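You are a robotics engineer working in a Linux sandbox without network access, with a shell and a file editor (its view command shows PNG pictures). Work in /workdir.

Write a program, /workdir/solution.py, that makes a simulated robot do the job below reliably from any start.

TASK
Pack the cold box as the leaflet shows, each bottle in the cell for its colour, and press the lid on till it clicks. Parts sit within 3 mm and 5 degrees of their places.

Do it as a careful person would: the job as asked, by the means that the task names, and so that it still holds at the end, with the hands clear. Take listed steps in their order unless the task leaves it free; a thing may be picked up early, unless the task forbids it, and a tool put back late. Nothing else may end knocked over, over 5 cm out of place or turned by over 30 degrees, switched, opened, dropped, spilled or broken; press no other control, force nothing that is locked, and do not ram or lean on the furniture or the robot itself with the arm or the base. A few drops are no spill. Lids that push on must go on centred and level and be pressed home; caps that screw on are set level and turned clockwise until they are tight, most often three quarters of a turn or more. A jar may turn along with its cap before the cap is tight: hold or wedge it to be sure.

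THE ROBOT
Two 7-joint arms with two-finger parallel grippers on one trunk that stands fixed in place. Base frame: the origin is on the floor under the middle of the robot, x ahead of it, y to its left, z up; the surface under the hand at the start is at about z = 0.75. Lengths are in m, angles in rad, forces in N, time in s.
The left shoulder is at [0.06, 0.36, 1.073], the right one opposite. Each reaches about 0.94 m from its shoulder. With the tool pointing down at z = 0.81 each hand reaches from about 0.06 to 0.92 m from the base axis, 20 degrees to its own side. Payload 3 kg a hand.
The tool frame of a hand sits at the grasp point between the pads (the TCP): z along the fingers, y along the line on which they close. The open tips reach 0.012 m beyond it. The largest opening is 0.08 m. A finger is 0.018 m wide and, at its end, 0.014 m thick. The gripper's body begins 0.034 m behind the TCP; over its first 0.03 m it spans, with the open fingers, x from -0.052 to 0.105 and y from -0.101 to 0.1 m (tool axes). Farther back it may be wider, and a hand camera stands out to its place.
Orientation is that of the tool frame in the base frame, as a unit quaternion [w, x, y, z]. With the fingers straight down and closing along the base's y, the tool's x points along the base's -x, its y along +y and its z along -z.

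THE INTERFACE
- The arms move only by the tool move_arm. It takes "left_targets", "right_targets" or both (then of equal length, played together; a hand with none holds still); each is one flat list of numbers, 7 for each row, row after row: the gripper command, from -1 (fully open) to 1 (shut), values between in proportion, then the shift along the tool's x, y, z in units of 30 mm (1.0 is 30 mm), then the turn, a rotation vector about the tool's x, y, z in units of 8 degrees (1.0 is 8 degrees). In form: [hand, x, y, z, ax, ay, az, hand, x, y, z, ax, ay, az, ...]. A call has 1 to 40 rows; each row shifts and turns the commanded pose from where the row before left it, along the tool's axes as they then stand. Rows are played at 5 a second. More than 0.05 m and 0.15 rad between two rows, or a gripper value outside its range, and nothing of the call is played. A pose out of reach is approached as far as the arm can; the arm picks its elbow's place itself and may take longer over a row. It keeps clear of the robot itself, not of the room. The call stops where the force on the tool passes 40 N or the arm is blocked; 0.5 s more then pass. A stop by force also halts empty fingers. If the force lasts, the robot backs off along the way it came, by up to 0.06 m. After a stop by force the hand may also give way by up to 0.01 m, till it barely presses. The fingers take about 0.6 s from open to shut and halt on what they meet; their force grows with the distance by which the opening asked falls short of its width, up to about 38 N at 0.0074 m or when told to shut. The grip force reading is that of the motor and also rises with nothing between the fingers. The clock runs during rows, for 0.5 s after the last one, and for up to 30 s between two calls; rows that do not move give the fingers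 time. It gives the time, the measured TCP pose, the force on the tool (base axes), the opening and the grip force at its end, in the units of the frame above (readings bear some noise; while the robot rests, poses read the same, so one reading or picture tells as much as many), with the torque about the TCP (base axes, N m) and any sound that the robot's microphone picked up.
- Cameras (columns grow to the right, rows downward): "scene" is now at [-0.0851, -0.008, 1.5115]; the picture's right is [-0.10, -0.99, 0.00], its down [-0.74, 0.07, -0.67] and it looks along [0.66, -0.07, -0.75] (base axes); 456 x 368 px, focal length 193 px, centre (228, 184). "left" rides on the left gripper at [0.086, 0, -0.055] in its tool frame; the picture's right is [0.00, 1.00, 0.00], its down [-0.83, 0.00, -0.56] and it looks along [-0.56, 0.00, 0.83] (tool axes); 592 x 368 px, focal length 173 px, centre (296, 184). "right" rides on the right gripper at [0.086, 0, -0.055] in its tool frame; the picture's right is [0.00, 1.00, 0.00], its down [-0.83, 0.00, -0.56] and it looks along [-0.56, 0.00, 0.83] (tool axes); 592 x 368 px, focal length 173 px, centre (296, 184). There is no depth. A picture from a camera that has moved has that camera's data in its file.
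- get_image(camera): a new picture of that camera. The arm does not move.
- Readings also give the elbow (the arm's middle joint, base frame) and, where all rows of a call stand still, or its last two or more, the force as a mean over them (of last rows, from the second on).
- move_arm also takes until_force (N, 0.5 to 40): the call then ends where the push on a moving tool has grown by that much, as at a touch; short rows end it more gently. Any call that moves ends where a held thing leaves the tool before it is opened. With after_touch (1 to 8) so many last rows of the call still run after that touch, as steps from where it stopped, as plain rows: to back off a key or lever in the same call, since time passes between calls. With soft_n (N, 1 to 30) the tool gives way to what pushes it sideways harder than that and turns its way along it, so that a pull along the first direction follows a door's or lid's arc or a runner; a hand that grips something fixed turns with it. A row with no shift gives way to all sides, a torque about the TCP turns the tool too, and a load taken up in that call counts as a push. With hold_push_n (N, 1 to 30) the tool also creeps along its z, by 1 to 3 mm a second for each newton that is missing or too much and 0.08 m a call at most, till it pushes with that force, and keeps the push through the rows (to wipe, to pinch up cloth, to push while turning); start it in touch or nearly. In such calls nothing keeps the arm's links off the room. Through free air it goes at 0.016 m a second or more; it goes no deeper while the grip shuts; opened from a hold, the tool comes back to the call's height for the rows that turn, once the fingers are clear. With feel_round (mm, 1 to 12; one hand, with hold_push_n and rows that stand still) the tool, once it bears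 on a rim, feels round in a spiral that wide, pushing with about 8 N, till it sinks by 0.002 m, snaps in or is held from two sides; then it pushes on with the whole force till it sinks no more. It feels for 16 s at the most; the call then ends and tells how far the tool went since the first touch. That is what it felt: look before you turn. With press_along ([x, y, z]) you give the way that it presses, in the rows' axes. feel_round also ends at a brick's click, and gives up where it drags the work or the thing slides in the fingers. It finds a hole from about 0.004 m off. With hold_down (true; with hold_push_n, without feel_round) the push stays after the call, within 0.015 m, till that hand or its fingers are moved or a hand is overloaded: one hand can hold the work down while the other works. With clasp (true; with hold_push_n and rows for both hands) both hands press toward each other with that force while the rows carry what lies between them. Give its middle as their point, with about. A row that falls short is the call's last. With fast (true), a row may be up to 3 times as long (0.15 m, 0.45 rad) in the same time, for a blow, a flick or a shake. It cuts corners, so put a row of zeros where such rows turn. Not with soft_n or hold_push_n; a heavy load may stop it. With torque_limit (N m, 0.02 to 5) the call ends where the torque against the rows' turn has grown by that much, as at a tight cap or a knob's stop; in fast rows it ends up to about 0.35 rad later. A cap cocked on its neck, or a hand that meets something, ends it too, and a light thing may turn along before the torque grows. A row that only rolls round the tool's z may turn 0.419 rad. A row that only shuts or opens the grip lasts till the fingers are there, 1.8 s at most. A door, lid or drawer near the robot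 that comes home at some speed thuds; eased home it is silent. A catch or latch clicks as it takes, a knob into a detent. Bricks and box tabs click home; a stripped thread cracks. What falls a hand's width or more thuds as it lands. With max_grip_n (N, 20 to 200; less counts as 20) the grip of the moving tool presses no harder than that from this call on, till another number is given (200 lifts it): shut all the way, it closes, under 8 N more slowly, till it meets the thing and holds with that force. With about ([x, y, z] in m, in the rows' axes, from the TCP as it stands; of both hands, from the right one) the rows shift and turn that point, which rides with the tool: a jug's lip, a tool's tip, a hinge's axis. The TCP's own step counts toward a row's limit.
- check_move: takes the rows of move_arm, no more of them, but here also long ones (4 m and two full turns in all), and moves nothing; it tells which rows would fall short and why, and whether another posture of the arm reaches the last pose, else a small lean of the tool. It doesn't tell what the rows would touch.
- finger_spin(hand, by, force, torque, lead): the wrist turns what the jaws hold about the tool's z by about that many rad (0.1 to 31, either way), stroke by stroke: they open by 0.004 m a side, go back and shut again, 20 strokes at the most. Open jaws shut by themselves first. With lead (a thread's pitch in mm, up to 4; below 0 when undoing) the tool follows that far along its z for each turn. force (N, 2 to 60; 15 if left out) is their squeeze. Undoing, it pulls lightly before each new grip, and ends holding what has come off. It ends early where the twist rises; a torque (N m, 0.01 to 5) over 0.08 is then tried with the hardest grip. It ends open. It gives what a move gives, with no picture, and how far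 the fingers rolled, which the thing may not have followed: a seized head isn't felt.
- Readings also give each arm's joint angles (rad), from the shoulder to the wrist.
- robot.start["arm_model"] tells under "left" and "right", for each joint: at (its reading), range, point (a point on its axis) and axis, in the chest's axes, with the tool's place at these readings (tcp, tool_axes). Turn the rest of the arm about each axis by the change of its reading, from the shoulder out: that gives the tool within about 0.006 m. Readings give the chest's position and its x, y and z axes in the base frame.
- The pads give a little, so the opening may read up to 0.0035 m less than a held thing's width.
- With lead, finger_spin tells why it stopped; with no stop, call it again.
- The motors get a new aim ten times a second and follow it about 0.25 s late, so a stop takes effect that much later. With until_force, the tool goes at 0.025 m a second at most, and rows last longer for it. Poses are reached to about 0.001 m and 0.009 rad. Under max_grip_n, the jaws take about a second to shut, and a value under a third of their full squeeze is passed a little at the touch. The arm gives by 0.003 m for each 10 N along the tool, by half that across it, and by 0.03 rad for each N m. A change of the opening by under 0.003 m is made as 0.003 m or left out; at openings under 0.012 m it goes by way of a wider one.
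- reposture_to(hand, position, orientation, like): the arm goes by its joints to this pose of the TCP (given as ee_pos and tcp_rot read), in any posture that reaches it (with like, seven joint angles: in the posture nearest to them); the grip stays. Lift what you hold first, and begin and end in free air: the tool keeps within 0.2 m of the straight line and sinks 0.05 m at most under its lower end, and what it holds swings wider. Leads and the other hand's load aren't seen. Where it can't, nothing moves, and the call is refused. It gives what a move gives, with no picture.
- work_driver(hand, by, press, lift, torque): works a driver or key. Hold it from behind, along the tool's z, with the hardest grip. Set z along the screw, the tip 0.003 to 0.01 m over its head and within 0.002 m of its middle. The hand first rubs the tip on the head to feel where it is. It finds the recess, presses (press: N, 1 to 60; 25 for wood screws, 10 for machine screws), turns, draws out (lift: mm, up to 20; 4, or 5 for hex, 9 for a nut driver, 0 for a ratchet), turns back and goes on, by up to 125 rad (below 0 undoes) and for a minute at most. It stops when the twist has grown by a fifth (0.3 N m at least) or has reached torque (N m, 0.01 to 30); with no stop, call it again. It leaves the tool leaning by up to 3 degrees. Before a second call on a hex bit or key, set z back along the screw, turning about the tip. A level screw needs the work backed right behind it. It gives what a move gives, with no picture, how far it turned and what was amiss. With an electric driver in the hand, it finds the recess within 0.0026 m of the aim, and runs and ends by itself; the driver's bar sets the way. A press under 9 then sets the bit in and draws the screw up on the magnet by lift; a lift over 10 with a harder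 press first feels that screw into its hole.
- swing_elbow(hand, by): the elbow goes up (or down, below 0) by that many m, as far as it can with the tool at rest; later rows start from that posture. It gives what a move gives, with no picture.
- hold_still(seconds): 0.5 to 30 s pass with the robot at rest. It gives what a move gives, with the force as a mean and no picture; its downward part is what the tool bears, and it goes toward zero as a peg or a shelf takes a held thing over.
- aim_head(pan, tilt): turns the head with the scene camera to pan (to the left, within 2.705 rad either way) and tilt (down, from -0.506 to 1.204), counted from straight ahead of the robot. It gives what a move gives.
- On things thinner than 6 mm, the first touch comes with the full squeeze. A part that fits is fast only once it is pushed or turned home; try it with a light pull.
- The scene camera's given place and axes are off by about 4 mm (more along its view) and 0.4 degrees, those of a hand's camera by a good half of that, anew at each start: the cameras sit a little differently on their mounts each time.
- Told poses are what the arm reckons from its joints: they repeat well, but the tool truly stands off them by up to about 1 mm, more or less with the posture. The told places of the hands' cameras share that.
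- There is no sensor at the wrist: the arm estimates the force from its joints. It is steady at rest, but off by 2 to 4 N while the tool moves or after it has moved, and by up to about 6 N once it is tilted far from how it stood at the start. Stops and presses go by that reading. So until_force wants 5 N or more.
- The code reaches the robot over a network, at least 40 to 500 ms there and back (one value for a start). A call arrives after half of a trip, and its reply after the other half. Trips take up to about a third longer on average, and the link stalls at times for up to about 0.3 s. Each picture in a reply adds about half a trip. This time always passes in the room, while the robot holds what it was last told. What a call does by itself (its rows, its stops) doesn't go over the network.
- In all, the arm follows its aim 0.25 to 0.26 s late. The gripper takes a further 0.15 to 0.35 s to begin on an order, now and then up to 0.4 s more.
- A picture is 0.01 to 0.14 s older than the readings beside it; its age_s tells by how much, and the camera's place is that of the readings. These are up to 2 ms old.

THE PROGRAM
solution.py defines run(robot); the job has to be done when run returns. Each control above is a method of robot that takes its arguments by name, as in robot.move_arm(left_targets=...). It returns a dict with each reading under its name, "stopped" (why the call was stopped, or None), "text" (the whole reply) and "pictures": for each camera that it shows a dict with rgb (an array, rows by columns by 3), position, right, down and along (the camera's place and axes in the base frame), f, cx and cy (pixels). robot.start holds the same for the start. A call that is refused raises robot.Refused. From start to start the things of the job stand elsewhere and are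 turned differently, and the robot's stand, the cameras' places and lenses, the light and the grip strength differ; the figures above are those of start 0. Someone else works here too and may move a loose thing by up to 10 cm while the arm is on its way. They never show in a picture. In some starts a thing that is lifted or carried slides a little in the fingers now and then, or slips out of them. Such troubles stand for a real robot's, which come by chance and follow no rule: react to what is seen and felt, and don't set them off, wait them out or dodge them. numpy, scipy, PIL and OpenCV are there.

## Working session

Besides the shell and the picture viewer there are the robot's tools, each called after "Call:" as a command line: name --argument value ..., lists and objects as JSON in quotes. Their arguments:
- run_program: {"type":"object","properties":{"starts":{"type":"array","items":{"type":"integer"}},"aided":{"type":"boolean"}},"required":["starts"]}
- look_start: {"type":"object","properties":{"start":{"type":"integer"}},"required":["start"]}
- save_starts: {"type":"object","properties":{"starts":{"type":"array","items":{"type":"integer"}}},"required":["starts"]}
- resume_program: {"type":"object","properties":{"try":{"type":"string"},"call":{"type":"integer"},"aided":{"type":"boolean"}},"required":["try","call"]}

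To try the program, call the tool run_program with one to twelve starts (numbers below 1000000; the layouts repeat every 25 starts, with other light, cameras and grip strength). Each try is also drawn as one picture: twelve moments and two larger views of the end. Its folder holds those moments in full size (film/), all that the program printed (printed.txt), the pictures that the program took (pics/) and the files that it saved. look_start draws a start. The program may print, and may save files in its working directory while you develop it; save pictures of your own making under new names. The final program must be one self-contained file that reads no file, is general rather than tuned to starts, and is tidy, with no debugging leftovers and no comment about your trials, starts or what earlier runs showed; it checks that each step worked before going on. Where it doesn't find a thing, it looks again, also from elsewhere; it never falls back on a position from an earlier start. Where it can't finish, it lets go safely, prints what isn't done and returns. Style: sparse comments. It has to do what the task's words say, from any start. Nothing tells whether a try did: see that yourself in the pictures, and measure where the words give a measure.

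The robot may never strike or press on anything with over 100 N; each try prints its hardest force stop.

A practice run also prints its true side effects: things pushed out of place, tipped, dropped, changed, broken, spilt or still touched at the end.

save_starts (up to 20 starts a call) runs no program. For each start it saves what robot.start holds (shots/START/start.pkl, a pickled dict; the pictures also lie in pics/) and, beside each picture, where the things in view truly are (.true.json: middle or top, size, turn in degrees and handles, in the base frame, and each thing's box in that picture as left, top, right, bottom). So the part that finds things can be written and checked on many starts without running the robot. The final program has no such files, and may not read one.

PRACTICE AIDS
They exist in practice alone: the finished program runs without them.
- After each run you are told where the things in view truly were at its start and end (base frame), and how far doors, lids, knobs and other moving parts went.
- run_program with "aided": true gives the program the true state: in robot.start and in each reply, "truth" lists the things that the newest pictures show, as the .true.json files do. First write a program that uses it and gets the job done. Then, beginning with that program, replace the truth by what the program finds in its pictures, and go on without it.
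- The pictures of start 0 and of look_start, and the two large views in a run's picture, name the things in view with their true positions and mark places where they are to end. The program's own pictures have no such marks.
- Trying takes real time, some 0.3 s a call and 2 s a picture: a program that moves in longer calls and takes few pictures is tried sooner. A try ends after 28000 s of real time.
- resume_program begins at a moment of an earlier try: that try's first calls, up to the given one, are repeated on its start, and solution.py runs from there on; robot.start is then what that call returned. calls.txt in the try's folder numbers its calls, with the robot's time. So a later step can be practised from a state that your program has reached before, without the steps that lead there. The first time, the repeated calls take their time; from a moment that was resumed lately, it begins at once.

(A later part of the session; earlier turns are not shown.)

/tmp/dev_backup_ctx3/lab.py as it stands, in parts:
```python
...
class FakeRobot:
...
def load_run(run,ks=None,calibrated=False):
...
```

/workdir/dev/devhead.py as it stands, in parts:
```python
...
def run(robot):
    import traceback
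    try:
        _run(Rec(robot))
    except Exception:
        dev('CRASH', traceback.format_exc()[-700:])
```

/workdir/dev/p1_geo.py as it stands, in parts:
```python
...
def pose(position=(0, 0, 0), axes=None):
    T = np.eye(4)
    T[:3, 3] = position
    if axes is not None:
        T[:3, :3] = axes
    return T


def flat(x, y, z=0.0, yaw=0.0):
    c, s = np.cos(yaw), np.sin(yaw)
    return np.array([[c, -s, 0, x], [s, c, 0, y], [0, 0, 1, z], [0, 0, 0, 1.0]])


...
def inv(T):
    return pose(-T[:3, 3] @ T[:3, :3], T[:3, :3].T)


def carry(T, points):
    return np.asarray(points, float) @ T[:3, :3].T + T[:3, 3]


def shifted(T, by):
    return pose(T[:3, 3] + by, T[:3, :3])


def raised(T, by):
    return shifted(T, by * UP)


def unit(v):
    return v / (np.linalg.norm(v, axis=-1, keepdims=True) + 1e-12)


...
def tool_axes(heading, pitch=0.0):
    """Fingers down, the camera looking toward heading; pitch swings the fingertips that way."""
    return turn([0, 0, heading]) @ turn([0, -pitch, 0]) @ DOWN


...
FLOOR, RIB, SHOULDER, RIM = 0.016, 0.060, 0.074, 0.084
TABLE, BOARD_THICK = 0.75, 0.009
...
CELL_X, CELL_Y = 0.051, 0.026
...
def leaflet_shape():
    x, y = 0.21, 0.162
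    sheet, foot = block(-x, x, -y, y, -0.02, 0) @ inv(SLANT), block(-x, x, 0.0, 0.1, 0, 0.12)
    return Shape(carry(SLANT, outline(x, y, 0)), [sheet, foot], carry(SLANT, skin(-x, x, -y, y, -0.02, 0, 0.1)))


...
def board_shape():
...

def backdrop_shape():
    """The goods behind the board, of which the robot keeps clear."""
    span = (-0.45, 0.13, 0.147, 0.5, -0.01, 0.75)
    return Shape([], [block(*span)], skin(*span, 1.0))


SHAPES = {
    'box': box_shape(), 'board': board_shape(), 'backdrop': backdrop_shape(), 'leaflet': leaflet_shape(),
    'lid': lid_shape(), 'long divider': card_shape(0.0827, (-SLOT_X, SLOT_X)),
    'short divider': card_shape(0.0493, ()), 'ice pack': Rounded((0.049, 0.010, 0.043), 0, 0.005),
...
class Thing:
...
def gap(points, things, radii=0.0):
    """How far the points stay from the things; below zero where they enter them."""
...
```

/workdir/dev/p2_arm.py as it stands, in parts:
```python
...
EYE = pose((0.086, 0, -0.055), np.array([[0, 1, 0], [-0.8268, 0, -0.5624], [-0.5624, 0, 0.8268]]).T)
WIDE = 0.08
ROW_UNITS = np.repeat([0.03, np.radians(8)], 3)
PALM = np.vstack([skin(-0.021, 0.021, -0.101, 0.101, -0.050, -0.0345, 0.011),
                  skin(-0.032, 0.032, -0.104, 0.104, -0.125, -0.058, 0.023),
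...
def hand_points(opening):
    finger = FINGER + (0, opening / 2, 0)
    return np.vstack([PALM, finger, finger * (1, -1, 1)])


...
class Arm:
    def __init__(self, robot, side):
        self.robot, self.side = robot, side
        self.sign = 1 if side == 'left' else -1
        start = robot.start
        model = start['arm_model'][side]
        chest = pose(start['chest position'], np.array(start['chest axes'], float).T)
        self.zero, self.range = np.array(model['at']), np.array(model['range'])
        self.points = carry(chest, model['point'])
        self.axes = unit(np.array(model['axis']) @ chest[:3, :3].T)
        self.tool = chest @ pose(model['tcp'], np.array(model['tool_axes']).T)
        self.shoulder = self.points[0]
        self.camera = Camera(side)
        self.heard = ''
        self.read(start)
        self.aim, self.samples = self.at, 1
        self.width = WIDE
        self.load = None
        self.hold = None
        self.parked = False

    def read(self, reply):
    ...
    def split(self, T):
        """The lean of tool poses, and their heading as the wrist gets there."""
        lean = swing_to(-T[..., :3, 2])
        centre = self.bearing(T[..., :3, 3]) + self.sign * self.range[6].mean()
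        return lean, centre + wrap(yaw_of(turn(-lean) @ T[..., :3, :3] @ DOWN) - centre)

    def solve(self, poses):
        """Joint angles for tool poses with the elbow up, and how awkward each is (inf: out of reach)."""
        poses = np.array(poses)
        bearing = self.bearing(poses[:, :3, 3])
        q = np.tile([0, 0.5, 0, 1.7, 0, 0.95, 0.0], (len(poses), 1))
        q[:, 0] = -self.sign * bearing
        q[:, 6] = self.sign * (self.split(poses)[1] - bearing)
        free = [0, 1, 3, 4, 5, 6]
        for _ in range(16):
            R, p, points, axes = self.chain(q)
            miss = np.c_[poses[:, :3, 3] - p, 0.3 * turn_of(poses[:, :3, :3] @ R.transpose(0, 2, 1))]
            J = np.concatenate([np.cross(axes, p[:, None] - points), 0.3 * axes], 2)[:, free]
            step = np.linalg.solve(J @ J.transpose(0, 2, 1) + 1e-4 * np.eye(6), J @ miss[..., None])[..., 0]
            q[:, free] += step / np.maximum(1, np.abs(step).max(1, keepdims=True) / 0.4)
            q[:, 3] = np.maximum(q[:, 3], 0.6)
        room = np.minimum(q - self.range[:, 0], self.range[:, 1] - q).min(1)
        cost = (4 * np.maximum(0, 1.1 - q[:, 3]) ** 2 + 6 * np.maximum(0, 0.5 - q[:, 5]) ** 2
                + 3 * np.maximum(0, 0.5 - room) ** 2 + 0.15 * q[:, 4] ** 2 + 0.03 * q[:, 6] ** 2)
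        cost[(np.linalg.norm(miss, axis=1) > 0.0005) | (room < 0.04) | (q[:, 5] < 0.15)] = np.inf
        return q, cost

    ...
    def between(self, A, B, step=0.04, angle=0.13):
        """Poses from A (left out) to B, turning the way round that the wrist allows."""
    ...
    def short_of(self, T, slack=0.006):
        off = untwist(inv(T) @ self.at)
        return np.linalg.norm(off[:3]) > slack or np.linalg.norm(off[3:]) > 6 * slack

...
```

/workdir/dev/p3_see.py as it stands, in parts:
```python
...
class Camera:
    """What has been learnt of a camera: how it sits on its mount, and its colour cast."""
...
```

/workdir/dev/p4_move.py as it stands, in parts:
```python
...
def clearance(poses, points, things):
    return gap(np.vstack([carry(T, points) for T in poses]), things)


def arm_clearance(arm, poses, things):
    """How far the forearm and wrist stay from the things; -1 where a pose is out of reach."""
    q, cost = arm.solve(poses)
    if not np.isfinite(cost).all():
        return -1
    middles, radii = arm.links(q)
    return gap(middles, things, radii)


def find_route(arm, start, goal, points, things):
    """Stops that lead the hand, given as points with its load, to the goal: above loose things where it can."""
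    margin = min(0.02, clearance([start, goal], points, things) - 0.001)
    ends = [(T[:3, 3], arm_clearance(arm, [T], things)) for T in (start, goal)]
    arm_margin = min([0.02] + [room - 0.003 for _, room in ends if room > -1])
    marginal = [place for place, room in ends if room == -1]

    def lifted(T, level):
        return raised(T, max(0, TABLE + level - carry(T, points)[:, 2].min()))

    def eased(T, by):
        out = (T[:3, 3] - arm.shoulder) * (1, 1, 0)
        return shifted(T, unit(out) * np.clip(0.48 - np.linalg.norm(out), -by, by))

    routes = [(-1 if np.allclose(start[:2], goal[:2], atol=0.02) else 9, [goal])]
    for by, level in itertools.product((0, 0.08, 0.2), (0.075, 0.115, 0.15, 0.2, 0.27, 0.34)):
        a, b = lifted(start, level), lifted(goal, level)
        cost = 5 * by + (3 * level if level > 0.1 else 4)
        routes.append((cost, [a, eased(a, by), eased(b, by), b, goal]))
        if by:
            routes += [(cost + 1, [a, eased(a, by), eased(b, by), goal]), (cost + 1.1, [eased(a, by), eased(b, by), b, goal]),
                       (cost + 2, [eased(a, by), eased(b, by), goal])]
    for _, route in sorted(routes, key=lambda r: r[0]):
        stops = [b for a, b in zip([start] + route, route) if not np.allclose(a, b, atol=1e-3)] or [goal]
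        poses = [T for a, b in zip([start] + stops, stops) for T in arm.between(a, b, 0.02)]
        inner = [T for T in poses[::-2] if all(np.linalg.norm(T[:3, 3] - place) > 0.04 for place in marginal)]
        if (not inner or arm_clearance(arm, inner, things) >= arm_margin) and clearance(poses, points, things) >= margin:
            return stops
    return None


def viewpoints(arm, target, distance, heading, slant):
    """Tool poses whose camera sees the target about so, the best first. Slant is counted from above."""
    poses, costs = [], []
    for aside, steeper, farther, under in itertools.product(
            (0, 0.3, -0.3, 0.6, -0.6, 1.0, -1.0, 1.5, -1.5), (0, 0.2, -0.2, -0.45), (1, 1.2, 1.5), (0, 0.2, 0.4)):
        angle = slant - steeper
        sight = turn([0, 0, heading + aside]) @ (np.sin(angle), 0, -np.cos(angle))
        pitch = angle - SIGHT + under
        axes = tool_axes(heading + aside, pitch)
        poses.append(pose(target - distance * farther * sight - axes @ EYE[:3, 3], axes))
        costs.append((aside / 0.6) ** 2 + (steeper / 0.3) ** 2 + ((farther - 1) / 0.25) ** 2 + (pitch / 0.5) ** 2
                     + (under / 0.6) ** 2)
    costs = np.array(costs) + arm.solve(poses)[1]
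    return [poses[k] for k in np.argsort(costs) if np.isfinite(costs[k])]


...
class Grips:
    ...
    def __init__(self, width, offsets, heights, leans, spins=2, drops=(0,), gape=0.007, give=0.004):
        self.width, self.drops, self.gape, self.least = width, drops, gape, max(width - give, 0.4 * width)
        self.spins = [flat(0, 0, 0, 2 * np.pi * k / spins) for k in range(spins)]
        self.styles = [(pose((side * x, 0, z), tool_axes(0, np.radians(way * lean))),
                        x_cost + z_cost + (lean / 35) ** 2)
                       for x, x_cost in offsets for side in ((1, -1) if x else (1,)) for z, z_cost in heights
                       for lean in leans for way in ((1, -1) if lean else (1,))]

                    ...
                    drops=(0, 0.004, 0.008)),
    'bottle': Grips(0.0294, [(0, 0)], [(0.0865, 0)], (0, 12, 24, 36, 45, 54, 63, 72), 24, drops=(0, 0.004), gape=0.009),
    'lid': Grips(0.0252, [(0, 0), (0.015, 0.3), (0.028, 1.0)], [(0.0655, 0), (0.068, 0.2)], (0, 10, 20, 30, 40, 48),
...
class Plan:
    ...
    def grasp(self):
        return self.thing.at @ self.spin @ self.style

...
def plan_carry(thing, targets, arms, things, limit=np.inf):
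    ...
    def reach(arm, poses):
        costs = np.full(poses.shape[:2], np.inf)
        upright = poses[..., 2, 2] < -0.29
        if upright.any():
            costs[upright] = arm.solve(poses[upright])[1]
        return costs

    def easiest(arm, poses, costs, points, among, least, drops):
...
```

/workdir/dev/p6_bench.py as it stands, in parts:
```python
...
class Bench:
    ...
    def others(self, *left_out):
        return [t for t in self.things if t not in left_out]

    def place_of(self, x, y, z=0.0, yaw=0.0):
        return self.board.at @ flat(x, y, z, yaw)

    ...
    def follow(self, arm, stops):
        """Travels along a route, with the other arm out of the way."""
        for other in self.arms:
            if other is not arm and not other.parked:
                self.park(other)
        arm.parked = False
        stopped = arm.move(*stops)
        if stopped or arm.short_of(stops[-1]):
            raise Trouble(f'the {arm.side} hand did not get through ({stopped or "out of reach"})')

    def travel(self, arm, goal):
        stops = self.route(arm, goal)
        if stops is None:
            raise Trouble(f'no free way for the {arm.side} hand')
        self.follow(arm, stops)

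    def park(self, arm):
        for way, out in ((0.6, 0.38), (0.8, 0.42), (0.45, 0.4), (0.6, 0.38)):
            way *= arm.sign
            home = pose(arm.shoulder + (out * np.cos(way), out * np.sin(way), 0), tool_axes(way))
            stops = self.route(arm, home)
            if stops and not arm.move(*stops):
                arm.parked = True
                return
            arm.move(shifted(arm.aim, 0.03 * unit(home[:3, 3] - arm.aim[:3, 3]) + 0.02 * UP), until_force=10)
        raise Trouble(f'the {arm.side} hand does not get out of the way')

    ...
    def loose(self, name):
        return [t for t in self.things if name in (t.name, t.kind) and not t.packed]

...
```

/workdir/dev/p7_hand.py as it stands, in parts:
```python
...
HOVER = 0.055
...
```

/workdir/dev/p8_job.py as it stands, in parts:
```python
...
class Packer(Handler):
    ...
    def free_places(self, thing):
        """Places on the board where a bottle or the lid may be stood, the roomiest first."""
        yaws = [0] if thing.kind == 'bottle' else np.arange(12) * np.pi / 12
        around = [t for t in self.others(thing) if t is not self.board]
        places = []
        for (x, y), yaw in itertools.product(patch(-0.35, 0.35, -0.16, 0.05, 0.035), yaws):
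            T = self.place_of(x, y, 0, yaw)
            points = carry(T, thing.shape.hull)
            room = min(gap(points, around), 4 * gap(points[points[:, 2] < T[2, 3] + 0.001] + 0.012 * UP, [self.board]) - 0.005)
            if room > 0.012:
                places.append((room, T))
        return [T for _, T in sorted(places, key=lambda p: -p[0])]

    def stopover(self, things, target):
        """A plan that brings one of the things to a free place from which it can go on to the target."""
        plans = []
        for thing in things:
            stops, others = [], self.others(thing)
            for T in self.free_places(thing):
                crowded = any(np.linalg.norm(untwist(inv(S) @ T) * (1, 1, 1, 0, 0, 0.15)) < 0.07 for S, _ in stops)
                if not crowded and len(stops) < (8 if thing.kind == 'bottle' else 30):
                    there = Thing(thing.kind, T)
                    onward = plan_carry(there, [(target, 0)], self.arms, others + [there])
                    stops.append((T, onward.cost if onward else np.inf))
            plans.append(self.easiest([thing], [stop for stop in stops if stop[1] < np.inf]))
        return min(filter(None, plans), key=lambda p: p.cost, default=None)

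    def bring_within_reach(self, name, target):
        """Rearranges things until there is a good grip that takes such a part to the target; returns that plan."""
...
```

View /workdir/runs/015_start33/film.png

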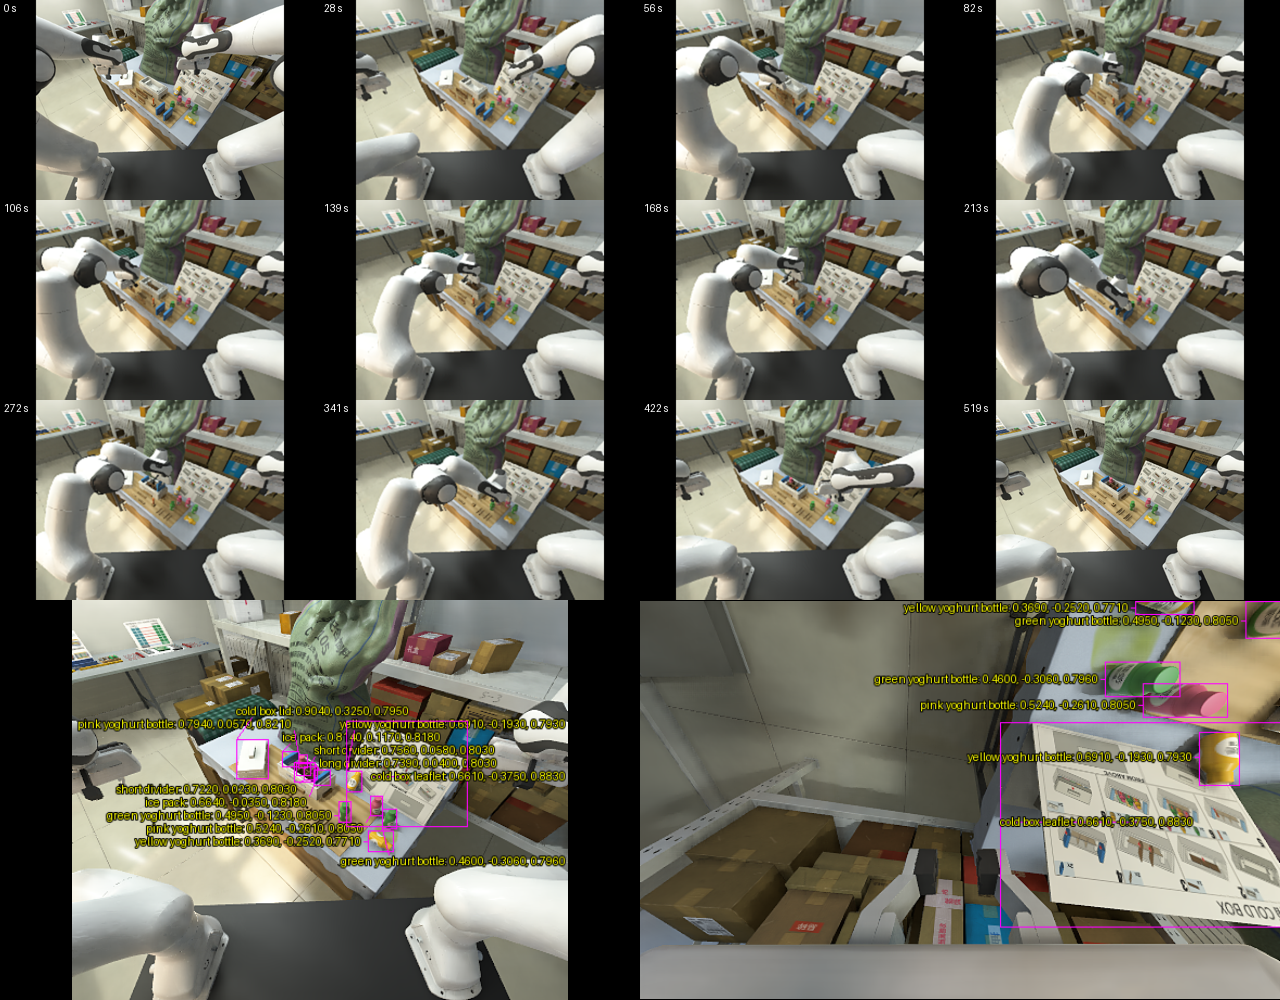

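```bash
cd /workdir/dev; cat >> lab.py <<'EOF'
def bench(run,k,cls=None):
    v=load_run(run,[k],True)[0]; b=(cls or Packer)(FakeRobot(int(run.split('start')[1])%25)); b.things=v.things
    for t in b.things:
        if t.kind in('box','board','backdrop','leaflet'): setattr(b,t.kind,t)
    a=[a for a in b.arms if a.side==v.camera.name][0]; a.aim=a.at=v.tool; a.width=v.opening
    return b,a,v
def dev_plan(tag,p,b):
    print(tag,p.thing.name,p.arm.side,(p.style[:3,3]*1e3).round(),'lean %.0f cost %.1f'%(np.degrees(np.arctan2(p.style[0,2],-p.style[2,2])),p.cost),(carry(inv(b.board.at),p.target[:3,3])*1e3).round())
EOF
cat > t9.py <<'EOF'
from lab import *
def explain(arm,start,goal,points,things):
    print('ends',[(round(clearance([T],points,things)*1e3,1),round(arm_clearance(arm,[T],things)*1e3,1)) for T in (start,goal)],arm.solve([start,goal])[0].round(2))
    for level in (.115,.2):
        a,b=(raised(T,max(0,TABLE+level-carry(T,points)[:,2].min())) for T in (start,goal))
        P=[T for x,y in zip([start,a,b],[a,b,goal]) for T in arm.between(x,y,.04)]
        print(' hand',[int(clearance([T],points,things)*1e3) for T in P]); print(' arm ',[int(arm_clearance(arm,[T],things)*1e3) for T in P])
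b,a,v=bench('015_start29',39)
p=b.easiest(b.loose('pink bottle'),[(b.box.at@flat(-CELL_X,CELL_Y,FLOOR),0)]); a.width=.0474
explain(a,a.aim,raised(p.grasp(),HOVER),hand_points(a.width),b.things)
b,a,v=bench('015_start29',57); t=b.loose('green bottle')[0]; hold=inv(pose((0,0,.0865),tool_axes(0,np.radians(72))))
pts=np.vstack([hand_points(0),carry(hold,t.shape.hull)])
G=[b.place_of(-.21,-.16,.04,y)@inv(hold) for y in np.arange(24)*np.pi/12]; c=a.solve(G)[1]; print(c.round(1))
explain(a,a.aim,G[c.argmin()],pts,b.others(t))
EOF
python t9.py
```

```text
ends [(np.float64(40.6), 50.0), (np.float64(35.8), 50.0)] [[-0.09 -0.12  0.    2.68 -0.41  0.6  -1.32]
 [ 0.24  0.19  0.    2.32  0.02  0.63 -0.04]]
 hand [40, 38, 36, 35, 32, 26, 21, 17, 19, 23, 24, 32, 35, 35]
 arm  [50, 50, 50, 50, 50, 50, 50, 50, 50, 48, 50, 50, 50, 50]
 hand [50, 50, 50, 48, 40, 32, 26, 21, 17, 19, 23, 24, 32, 35, 35, 35]
 arm  [50, 50, 50, 50, 50, 50, 50, 50, 50, 50, 48, 50, 50, 50, 50, 50]
[0.3 0.3 0.3 0.4 0.4 0.5 0.7 1.  1.4 inf inf inf inf inf inf inf inf inf inf 0.6 0.4 0.3 0.3 0.3]
ends [(np.float64(17.5), 50.0), (np.float64(-11.4), np.float64(47.3))] [[ 0.87  0.39  0.    2.22 -0.3   0.82 -0.45]
 [-1.04  0.74  0.    1.63  0.28  2.   -2.94]]
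 hand [26, 50, 50, 50, 50, 50, 50, 50, 30, 34, 37, 41, 45, 45, 47, 43, 50, 50, 48, 38, 20, -11]
 arm  [50, 50, 50, 50, 50, 50, 50, 50, 50, 50, 50, 50, 50, 50, 50, 50, 50, 50, 50, 50, 50, 47]
 hand [29, 50, 50, 50, 50, 50, 50, 50, 50, 50, 50, 50, 50, 50, 50, 50, 50, 50, 50, 50, 50, 50, 50, 43, 20, -11]
 arm  [50, 50, 50, 50, 50, 50, 50, 50, 50, 50, 50, 50, 50, 50, 50, 50, 50, 50, 50, 50, 50, 50, 50, 50, 50, 47]
```

```bash
cd /workdir/dev; python - <<'EOF'
def sub(f,a,b,n=1):
    s=open(f).read(); assert s.count(a)>=1,(f,a); open(f,'w').write(s.replace(a,b) if n==0 else s.replace(a,b,n))
sub('p4_move.py',"(0, 12, 24, 36, 45, 54, 63, 72), 24","(0, 12, 24, 36, 45, 54, 63, 72, 81, 90), 24")
sub('p4_move.py',"poses[..., 2, 2] < -0.29","poses[..., 2, 2] < 0.05")
sub('p4_move.py',"x_cost + z_cost + (lean / 35) ** 2)","x_cost + z_cost + min((lean / 35) ** 2, lean / 30))")
sub('p4_move.py',"    return gap(middles, things, radii)","    return gap(middles, things + [arm.keep_out], radii)")
s=open('p4_move.py').read()
a=s.index('def find_route'); b=s.index('def viewpoints')
s=s[:a]+'''def find_route(arm, start, goal, points, things):
    """Stops that lead the hand, given as points with its load, to the goal: above loose things where it can."""
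    ends = [(T[:3, 3], arm_clearance(arm, [T], things)) for T in (start, goal)]
    marginal = [place for place, room in ends if room == -1]
    hand_room = min(0.02, clearance([start, goal], points, things) - 0.001)
    arm_room = min([0.02] + [room - 0.003 for _, room in ends if room > -1])

    def lifted(T, level):
        return raised(T, max(0, TABLE + level - carry(T, points)[:, 2].min()))

    def eased(T, by):
        out = (T[:3, 3] - arm.shoulder) * (1, 1, 0)
        return shifted(T, unit(out) * np.clip(0.48 - np.linalg.norm(out), -by, by))

    routes = [(-1 if np.allclose(start[:2], goal[:2], atol=0.02) else 6, [goal])]
    for by, level in itertools.product((0, 0.08, 0.2), (0.075, 0.115, 0.15, 0.2, 0.27, 0.34)):
        a, b = lifted(start, level), lifted(goal, level)
        a2, b2, cost = eased(a, by), eased(b, by), 5 * by + (3 * level if level > 0.1 else 3)
        routes.append((cost, [a, a2, b2, b, goal]))
        routes.append((cost + 0.5, [a, a2, pose(a2[:3, 3], b[:3, :3]), b2, b, goal]))
        routes.append((cost + 0.6, [a, a2, pose(b2[:3, 3], a[:3, :3]), b2, b, goal]))
        if by:
            routes += [(cost + 1, [a, a2, b2, goal]), (cost + 1.1, [a2, b2, b, goal]), (cost + 2, [a2, b2, goal])]
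    best = (np.inf, None)
    for cost, route in sorted(routes, key=lambda r: r[0]):
        if cost >= best[0]:
            break
        stops = [b for a, b in zip([start] + route, route) if not np.allclose(a, b, atol=1e-3)] or [goal]
        poses = [T for a, b in zip([start] + stops, stops) for T in arm.between(a, b, 0.02)]
        inner = [T for T in poses[::-2] if all(np.linalg.norm(T[:3, 3] - place) > 0.04 for place in marginal)]
        spare = arm_clearance(arm, inner, things) if inner else arm_room
        if spare >= min(arm_room, 0.004):
            room = clearance(poses, points, things)
            cost += 200 * max(0, hand_room - room) + 100 * max(0, arm_room - spare)
            if room >= min(hand_room, 0.006) and cost < best[0]:
                best = (cost, stops)
    return best[1]


'''+s[b:]
open('p4_move.py','w').write(s)
sub('p1_geo.py',"""def backdrop_shape():
    \"\"\"The goods behind the board, of which the robot keeps clear.\"\"\"
    span = (-0.45, 0.13, 0.147, 0.5, -0.01, 0.75)
""","""def zone(*span):
    \"\"\"A space to keep out of: that of the goods behind the board, or of a parked arm about its shoulder.\"\"\"
""")
sub('p1_geo.py',"'board': board_shape(), 'backdrop': backdrop_shape(), 'leaflet': leaflet_shape(),\n","'board': board_shape(), 'leaflet': leaflet_shape(),\n    'backdrop': zone(-0.45, 0.13, 0.147, 0.5, -0.01, 0.75), 'arm': zone(-0.2, 0.5, -0.15, 0.15, -0.4, 0.5),\n")
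sub('p2_arm.py',"""        self.camera = Camera(side)
""","""        self.keep_out = Thing('arm', flat(*self.shoulder * (1, -1, 1), -PARKED * self.sign))
        self.shunned = []
        self.camera = Camera(side)
""")
sub('p2_arm.py',"WIDE = 0.08\n","WIDE = 0.08\nPARKED = 0.6\n")
sub('p2_arm.py',"""        cost[(np.linalg""","""        for T in self.shunned:
            cost += 3 * (np.abs(poses - T)[:, :3] * (1, 1, 1, 5) < 0.35).all((1, 2))
        cost[(np.linalg""")
sub('p6_bench.py',"((0.6, 0.38), (0.8, 0.42), (0.45, 0.4), (0.6, 0.38))","((PARKED, 0.38), (PARKED + 0.15, 0.42), (PARKED, 0.44), (PARKED, 0.38))")
sub('p6_bench.py',"""        if stopped or arm.short_of(stops[-1]):
""","""        if stopped or arm.short_of(stops[-1]):
            if stopped in (None, 'out of reach', 'fell short'):
                arm.shunned.append(stops[-1])
""")
sub('p6_bench.py',"""        if stops is None:
""","""        if stops is None:
            arm.shunned.append(goal)
""")
sub('p8_job.py',"""        return [T for _, T in sorted(places, key=lambda p: -p[0])]
""","""        return [T for _, T in sorted(places, key=lambda p: p[0])]
""")
sub('p8_job.py',"places.append((room, T))","places.append((np.linalg.norm(T[:3, 3] - thing.at[:3, 3]) - 20 * min(room, 0.035), T))")
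sub('p8_job.py',"the roomiest first","the near and roomy ones first")
sub('p8_job.py',"(8 if thing.kind == 'bottle' else 30)","(10 if thing.kind == 'bottle' else 40)")
EOF
cat > t9.py <<'EOF'
from lab import *
import lab; lab.VERB=False
class Sim(Packer):
    def pick(s,p):
        a=p.arm; a.hold=inv(p.style); pts=np.vstack([hand_points(.03),carry(a.hold,p.thing.shape.hull)]); t=time.time()
        r=find_route(a,raised(p.grasp(),.05),raised(p.target,.04)@p.style,pts,s.others(p.thing)); print('  route',r and len(r),'%.1fs'%(time.time()-t), a.solve([p.grasp(),p.target@p.style])[0].round(1).tolist())
    def set_down(s,p,T): p.thing.at=T
for run,k,n,c in (('015_start39',57,'yellow bottle',(-1,-1)),('015_start33',46,'yellow bottle',(0,1)),('015_start29',55,'green bottle',(0,-1))):
    b,a,v=bench(run,k+ (2 if k==57 else 0),Sim); t0=time.time()
    if not b.loose(n): b,a,v=bench(run,k-3,Sim)
    try: dev_plan('PLAN',b.bring_within_reach(n,b.box.at@flat(c[0]*CELL_X,c[1]*CELL_Y,FLOOR)),b)
    except Trouble as e: print(e)
    print('%.0fs'%(time.time()-t0))
EOF
python t9.py
```

```text
no grip on the yellow bottle
2s
STAGE yellow bottle right [ 0.  0. 86.] lean -63 cost 3.9 [175. -90.   0.]
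  route 4 0.5s [[0.3, 0.2, 0.0, 2.8, 2.5, 0.4, -3.0], [0.9, 0.9, 0.0, 1.5, -0.8, 1.6, -0.6]]
PLAN yellow bottle left [ 0.  0. 86.] lean 0 cost 0.0 [-1. 25. 17.]
5s
PLAN green bottle left [ 0.  0. 86.] lean 0 cost 0.1 [ -1. -27.  16.]
0s
```

```bash
cd /workdir/dev; ls -la; wc -l p*.py; cat build.sh; cat p1_geo.py
```

```text
total 228
drwxr-xr-x 2 agent agent  4096 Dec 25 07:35 .
drwxr-xr-x 8 agent agent  4096 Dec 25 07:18 ..
-rw-r--r-- 1 agent agent  2501 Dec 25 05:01 base0.py
-rwxr-xr-x 1 agent agent   359 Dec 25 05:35 build.sh
-rw-r--r-- 1 agent agent  4236 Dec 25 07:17 devhead.py
-rw-r--r-- 1 agent agent  1655 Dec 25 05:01 e1.py
-rw-r--r-- 1 agent agent  2147 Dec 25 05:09 e2.py
-rw-r--r-- 1 agent agent  1887 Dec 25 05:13 e3.py
-rw-r--r-- 1 agent agent  1063 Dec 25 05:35 e4.py
-rw-r--r-- 1 agent agent   522 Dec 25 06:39 e5.py
-rw-r--r-- 1 agent agent  1624 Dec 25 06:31 e6.py
-rw-r--r-- 1 agent agent  3617 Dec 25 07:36 lab.py
-rwxr-xr-x 1 agent agent   173 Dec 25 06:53 lg.sh
-rw-r--r-- 1 agent agent  1546 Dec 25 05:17 m1.py
-rw-r--r-- 1 agent agent  2665 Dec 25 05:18 m2.py
-rw-r--r-- 1 agent agent  5466 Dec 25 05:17 meas.py
-rw-r--r-- 1 agent agent   736 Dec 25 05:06 mont.py
-rw-r--r-- 1 agent agent   626 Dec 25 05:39 mv.py
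-rw-r--r-- 1 agent agent 13133 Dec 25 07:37 p1_geo.py
-rw-r--r-- 1 agent agent  8617 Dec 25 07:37 p2_arm.py
-rw-r--r-- 1 agent agent 14882 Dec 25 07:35 p3_see.py
-rw-r--r-- 1 agent agent  9026 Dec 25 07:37 p4_move.py
-rw-r--r-- 1 agent agent 12500 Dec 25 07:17 p5_find.py
-rw-r--r-- 1 agent agent  9195 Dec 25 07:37 p6_bench.py
-rw-r--r-- 1 agent agent 11271 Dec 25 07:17 p7_hand.py
-rw-r--r-- 1 agent agent  6675 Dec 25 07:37 p8_job.py
-rw-r--r-- 1 agent agent   538 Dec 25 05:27 t0.py
-rw-r--r-- 1 agent agent  1122 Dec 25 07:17 t1.py
-rw-r--r-- 1 agent agent  2134 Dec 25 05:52 t2.py
-rw-r--r-- 1 agent agent   346 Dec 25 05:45 t3.py
-rw-r--r-- 1 agent agent   621 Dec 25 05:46 t4.py
-rw-r--r-- 1 agent agent   446 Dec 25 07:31 t5.py
-rw-r--r-- 1 agent agent   568 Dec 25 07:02 t6.py
-rw-r--r-- 1 agent agent   417 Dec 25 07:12 t7.py
-rw-r--r-- 1 agent agent  1749 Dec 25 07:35 t8.py
-rw-r--r-- 1 agent agent   877 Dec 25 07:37 t9.py
-rw-r--r-- 1 agent agent  1233 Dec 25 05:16 util.py
  340 p1_geo.py
  171 p2_arm.py
  276 p3_see.py
  180 p4_move.py
  230 p5_find.py
  190 p6_bench.py
  225 p7_hand.py
  147 p8_job.py
 1759 total
#!/bin/bash
# build.sh [extra files]: development build; build.sh final: tidy build
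cd /workdir/dev
if [ "$1" = final ]; then cat p[0-9]_*.py | grep -v '#DEV$' | sed -e :a -e '/^\n*$/{$d;N;ba' -e '}' > ../solution.py; else cat p[0-9]_*.py devhead.py "$@" > ../solution.py; fi
python -m py_compile ../solution.py && rm -rf ../__pycache__; wc -l ../solution.py
"""Packs the cold box as its leaflet shows and presses the lid on.

Every part is a small 3-D model that is fitted to the pictures. The box frame has its origin under
the middle of the box, x toward the logger's end and y away from the parts' holders.
"""
import itertools
import re

import cv2
import numpy as np
from scipy.spatial.transform import Rotation

UP = np.array([0.0, 0.0, 1.0])
DOWN = np.diag([-1.0, 1.0, -1.0])


class Trouble(Exception):
    """A step didn't work."""


# ---------------------------------------------------------------- geometry

def turn(vector):
    return Rotation.from_rotvec(vector).as_matrix()


def turn_of(matrix):
    return Rotation.from_matrix(matrix).as_rotvec()


def pose(position=(0, 0, 0), axes=None):
    T = np.eye(4)
    T[:3, 3] = position
    if axes is not None:
        T[:3, :3] = axes
    return T


def flat(x, y, z=0.0, yaw=0.0):
    c, s = np.cos(yaw), np.sin(yaw)
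    return np.array([[c, -s, 0, x], [s, c, 0, y], [0, 0, 1, z], [0, 0, 0, 1.0]])


def twist(six):
    return pose(six[:3], turn(six[3:]))


def untwist(T):
    return np.r_[T[:3, 3], turn_of(T[:3, :3])]


def inv(T):
    return pose(-T[:3, 3] @ T[:3, :3], T[:3, :3].T)


def carry(T, points):
    return np.asarray(points, float) @ T[:3, :3].T + T[:3, 3]


def shifted(T, by):
    return pose(T[:3, 3] + by, T[:3, :3])


def raised(T, by):
    return shifted(T, by * UP)


def unit(v):
    return v / (np.linalg.norm(v, axis=-1, keepdims=True) + 1e-12)


def wrap(angle):
    return (angle + np.pi) % (2 * np.pi) - np.pi


def yaw_of(T):
    return np.arctan2(T[..., 1, 0], T[..., 0, 0])


def tilt_of(T):
    return np.arccos(np.clip(T[2, 2], -1, 1))


def swing_to(axis):
    """The shortest turn that takes the upward direction to this axis, as a rotation vector."""
    normal = np.cross(UP, axis)
    return unit(normal) * np.arctan2(np.linalg.norm(normal, axis=-1, keepdims=True), axis[..., 2:])


def tool_axes(heading, pitch=0.0):
    """Fingers down, the camera looking toward heading; pitch swings the fingertips that way."""
    return turn([0, 0, heading]) @ turn([0, -pitch, 0]) @ DOWN


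# ---------------------------------------------------------------- shapes

SIDES = 12


def block(x0, x1, y0, y1, z0, z1):
    """A convex solid is a set of planes, (normal, -offset) in each row."""
    (x0, x1), (y0, y1) = sorted((x0, x1)), sorted((y0, y1))
    planes = [(1, 0, 0, -x1), (-1, 0, 0, x0), (0, 1, 0, -y1), (0, -1, 0, y0), (0, 0, 1, -z1), (0, 0, -1, z0)]
    return np.array(planes + planes[:1] * (SIDES - 4), float)


def cone(r0, z0, r1, z1):
    a = np.arange(SIDES) * 2 * np.pi / SIDES
    slope = (r1 - r0) / (z1 - z0)
    side = np.c_[np.cos(a), np.sin(a), np.full(SIDES, -slope), np.full(SIDES, slope * z0 - r0)]
    return np.vstack([side / np.hypot(1, slope), [(0, 0, 1, -z1), (0, 0, -1, z0)]])


def outline(hx, hy, z):
    c = [(-hx, -hy, z), (hx, -hy, z), (hx, hy, z), (-hx, hy, z)]
    return [(c[i], c[(i + 1) % 4]) for i in range(4)]


def posts(hx, hy, z0, z1):
    return [((x, y, z0), (x, y, z1)) for x in (-hx, hx) for y in (-hy, hy)]


def ring(x, y, z, r, start=0.0, end=2 * np.pi, n=24):
    a = np.linspace(start, end, n + 1)
    p = np.c_[x + 1.004 * r * np.cos(a), y + 1.004 * r * np.sin(a), np.full(n + 1, z)]
    return list(zip(p[:-1], p[1:]))


def skin(x0, x1, y0, y1, z0, z1, step):
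    """Points all over the faces of a block."""
    axes = [np.linspace(a, b, int(np.ceil(abs(b - a) / step)) + 1) for a, b in ((x0, x1), (y0, y1), (z0, z1))]
    grid = np.stack(np.meshgrid(*axes, indexing='ij'), -1)
    inner = np.zeros(grid.shape[:3], bool)
    inner[1:-1, 1:-1, 1:-1] = True
    return grid[~inner]


class Shape:
    """Edges to be found in pictures, solids that hide and obstruct, and points on the surface."""

    greys = 1.0  # how much an edge in brightness counts beside one in colour
    fewest = 1  # the least number of points that are sought on a line

    def __init__(self, lines, solids, hull, shrink=0.0004):
        self.lines = np.array(lines, float).reshape(-1, 2, 3)
        self.solids = np.array(solids)
        self.hull = np.array(hull, float)
        self.shrink = shrink
        self.height = self.hull[:, 2].max()
        self.middle = (self.hull.min(0) + self.hull.max(0)) / 2
        self.radius = np.linalg.norm(self.hull - self.middle, axis=1).max()

    def edges(self, eye):
        return self.lines

    def outward(self, points):
        """The way in which each edge point moves when the thing looks stouter than it is."""
        return np.sign(points) * (0, 1, 0)


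class Round(Shape):
    """A body of revolution, given as (radius, height) pairs from the foot up."""

    def __init__(self, profile, creases):
        self.sections = [(*a, *b) for a, b in zip(profile, profile[1:]) if b[1] > a[1]]
        self.profile, self.creases = profile, creases
        a = np.arange(12) * np.pi / 6
        hull = [(r * np.cos(t), r * np.sin(t), z) for r0, z0, r1, z1 in self.sections for t in a
                for r, z in np.linspace((r0, z0), (r1, z1), int((z1 - z0) / 0.015) + 2)]
        super().__init__([], [cone(*s) for s in self.sections], hull, shrink=0.0012)

    def edges(self, eye):
        away, toward = np.hypot(*eye[:2]) + 1e-9, np.arctan2(eye[1], eye[0])
        lines = []
        for r0, z0, r1, z1 in self.sections:
            k = (r0 + (r1 - r0) * (eye[2] - z0) / (z1 - z0)) / away
            if abs(k) < 1 and z1 - z0 > 0.005:
                for a in (toward + np.arccos(k), toward - np.arccos(k)):
                    lines.append([(r * np.cos(a), r * np.sin(a), z) for r, z in ((r0, z0), (r1, z1))])
        for r, z in self.creases:
            lines += ring(0, 0, z, r, n=24 if r > 0.01 else 12)
        return np.array(lines, float)

    def outward(self, points):
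        return unit(points * (1, 1, 0))


FLOOR, RIB, SHOULDER, RIM = 0.016, 0.060, 0.074, 0.084
TABLE, BOARD_THICK = 0.75, 0.009
HOLE = (0.086, -0.0268)
SLOT_X = 0.0247
CELL_X, CELL_Y = 0.051, 0.026
POCKET_X = 0.107
LID_BODY, LID_TOP = 0.050, 0.071


def box_shape():
    lines = outline(0.134, 0.0665, SHOULDER) + outline(0.126, 0.0585, RIM) + outline(0.118, 0.0505, RIM)
    lines += posts(0.134, 0.0665, 0.015, SHOULDER) + ring(*HOLE, RIB, 0.0066, n=12)
    solids = [block(-0.134, 0.134, -0.0665, 0.0665, 0, FLOOR)]
    for s in (1, -1):
        lines.append(((s * 0.0962, -0.0505, RIB), (s * 0.0962, 0.0505, RIB)))
        for t in (0.002, -0.002):
            lines += [((s * 0.076, t, RIB), (s * 0.076, np.sign(t) * 0.0505, RIB)),
                      ((s * 0.076, t, RIB), (s * 0.0837, t, RIB)), ((s * 0.076, t, RIB), (s * 0.076, t, FLOOR))]
        solids += [block(s * 0.118, s * 0.134, -0.0665, 0.0665, 0, SHOULDER),
                   block(s * 0.118, s * 0.126, -0.0585, 0.0585, 0, RIM),
                   block(-0.134, 0.134, s * 0.0505, s * 0.0665, 0, SHOULDER),
                   block(-0.126, 0.126, s * 0.0505, s * 0.0585, 0, RIM),
                   block(s * 0.076, s * 0.0962, -0.0505, 0.0505, 0, RIB)]
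    return Shape(lines, solids, skin(-0.134, 0.134, -0.0665, 0.0665, 0, RIM, 0.02))


def card_shape(half, slots):
    t, h = 0.0015, 0.056
    ends = [-half] + [x + d for x in slots for d in (-0.0048, 0.0048)] + [half]
    lines = posts(half, t, 0.003, h) + [((x, -t, z), (x, t, z)) for x in (-half, half) for z in (0, h)]
    for y in (-t, t):
        lines += [((a, y, h), (b, y, h)) for a, b in zip(ends[::2], ends[1::2])]
        lines += [((x + d, y, 0.030), (x + d, y, 0.052)) for x in slots for d in (-0.0018, 0.0018)]
        lines += [((s * 0.006, y, 0), (s * half, y, 0)) for s in (-1, 1)]
    return Shape(lines, [block(-half, half, -t, t, 0, h)], skin(-half, half, -t, t, 0, h, 0.015), 0.0002)


class Rounded(Shape):
    """A shape with a bar on it whose edges are rounded, so that only its silhouette is sharp."""

    def __init__(self, half, foot, rounding, lines=(), solids=(), hull=()):
        x, y, z = half
        span = (-x, x, -y, y, foot, foot + 2 * z)
        super().__init__(lines, [block(*span), *solids], [*skin(*span, 0.02), *hull],
                         np.array([[0.65 * rounding]] + [[0.0004]] * len(solids)))
        self.core, self.centre, self.rounding = np.array(half) - rounding, (0, 0, foot + z), rounding

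    def edges(self, eye):
        lines, eye = list(self.lines), eye - self.centre
        for along in range(3):
            i, j = (along + 1) % 3, (along + 2) % 3
            for signs in itertools.product((1, -1), repeat=2):
                corner = self.core[[i, j]] * signs
                d = eye[[i, j]] - corner
                spread = np.arccos(min(1, self.rounding / np.linalg.norm(d)))
                for a in np.arctan2(d[1], d[0]) + np.array([spread, -spread]):
                    normal = np.array([np.cos(a), np.sin(a)])
                    if (normal * signs >= 0).all():
                        line = np.zeros((2, 3))
                        line[:, [i, j]] = corner + self.rounding * normal
                        line[:, along] = -self.core[along], self.core[along]
                        lines.append(line + self.centre)
        return np.array(lines).reshape(-1, 2, 3)


def lid_shape():
    x, y = 0.1342, 0.0666
    span = (-x, x, -y, y, 0, LID_BODY)
    lines = outline(x, y, 0) + outline(x, y, LID_BODY) + posts(x, y, 0, LID_BODY)
    return Rounded((0.045, 0.013, 0.013), LID_BODY - 0.0042, 0.003, lines, [block(*span)], skin(*span, 0.025))


SLANT = pose((0, 0, 0.138), turn([np.radians(55), 0, 0]))


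def leaflet_shape():
    x, y = 0.21, 0.162
    sheet, foot = block(-x, x, -y, y, -0.02, 0) @ inv(SLANT), block(-x, x, 0.0, 0.1, 0, 0.12)
    return Shape(carry(SLANT, outline(x, y, 0)), [sheet, foot], carry(SLANT, skin(-x, x, -y, y, -0.02, 0, 0.1)))


# Holders on the packing board: the part that stands in it, and its place in the box frame.
HOLDERS = [('long divider', -0.030, -0.124, 0), ('short divider', -0.095, -0.180, 0),
           ('short divider', 0.035, -0.180, 0), ('ice pack', 0.235, -0.147, np.pi / 2),
           ('ice pack', 0.315, -0.147, np.pi / 2), ('logger', 0.145, -0.137, 0)]
HOLDER_SIZE = {'long divider': (0.062, 0.012, 0.015), 'short divider': (0.040, 0.012, 0.015),
               'ice pack': (0.040, 0.020, 0.015), 'logger': (0.016, 0.016, 0.025)}
BOARD_SPAN = (-0.39, 0.39, -0.21, 0.086)


def board_shape():
    solids = [block(*BOARD_SPAN, -0.02, 0), block(-0.9, 0.7, -0.25, 0.6, -0.1, -BOARD_THICK),
              block(-0.145, 0.145, -0.035, 0.035, -0.01, 0.012), block(-0.05, 0.05, -0.078, 0.078, -0.01, 0.012)]
    for name, x, y, yaw in HOLDERS:
        hx, hy, h = HOLDER_SIZE[name]
        solids.append(block(-hx, hx, -hy, hy, -0.01, h) @ inv(flat(x, y, 0, yaw)))
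    return Shape([], solids, skin(-0.9, 0.7, -0.25, 0.6, -0.1, 0.025, 1.0))


def zone(*span):
    """A space to keep out of: that of the goods behind the board, or of a parked arm about its shoulder."""
    return Shape([], [block(*span)], skin(*span, 1.0))


SHAPES = {
    'box': box_shape(), 'board': board_shape(), 'leaflet': leaflet_shape(),
    'backdrop': zone(-0.45, 0.13, 0.147, 0.5, -0.01, 0.75), 'arm': zone(-0.2, 0.5, -0.15, 0.15, -0.4, 0.5),
    'lid': lid_shape(), 'long divider': card_shape(0.0827, (-SLOT_X, SLOT_X)),
    'short divider': card_shape(0.0493, ()), 'ice pack': Rounded((0.049, 0.010, 0.043), 0, 0.005),
    'logger': Round([(0.0056, 0), (0.0056, 0.061), (0.0073, 0.064), (0.0073, 0.088)], [(0.0073, 0.0876)]),
    'bottle': Round([(0.0185, 0), (0.0212, 0.003), (0.0212, 0.060), (0.0147, 0.073), (0.0147, 0.092)],
                    [(0.0185, 0), (0.0213, 0.060), (0.0147, 0.0733), (0.0147, 0.092)]),
}
SHAPES['ice pack'].greys, SHAPES['ice pack'].fewest = 0.1, 12
SHAPES['bottle'].greys = SHAPES['logger'].greys = 0.3


class Thing:
    def __init__(self, kind, at, colour=None):
        self.kind, self.at, self.colour = kind, at, colour
        self.shape = SHAPES[kind]
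        self.name = f'{colour} {kind}' if kind == 'bottle' else kind
        self.packed = self.restood = False

    def solids(self):
        return self.shape.solids @ inv(self.at)

    def middle(self):
        return carry(self.at, self.shape.middle)


def gap(points, things, radii=0.0):
    """How far the points stay from the things; below zero where they enter them."""
    least = 0.05
    for thing in things:
        near = np.linalg.norm(points - thing.middle(), axis=1) - radii < thing.shape.radius + least
        if near.any():
            planes = thing.solids()
            depth = (planes[..., :3] @ points[near].T + planes[..., 3:]).max(1)
            least = min(least, (depth - (radii[near] if np.ndim(radii) else radii)).min())
    return least


def hidden(eye, points, solids, grown):
    """Which points a solid, grown by so much, hides from the eye."""
    start = solids[..., :3] @ eye + solids[..., 3] - grown
    rate = solids[..., :3] @ (points - eye).T
    rate[np.abs(rate) < 1e-12] = 1e-12
    t = -start[..., None] / rate
    enter, leave = np.where(rate < 0, t, 0).max(1), np.where(rate > 0, t, 1).min(1)
    return (np.maximum(enter, 0) < np.minimum(leave, 1)).any(0)
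```

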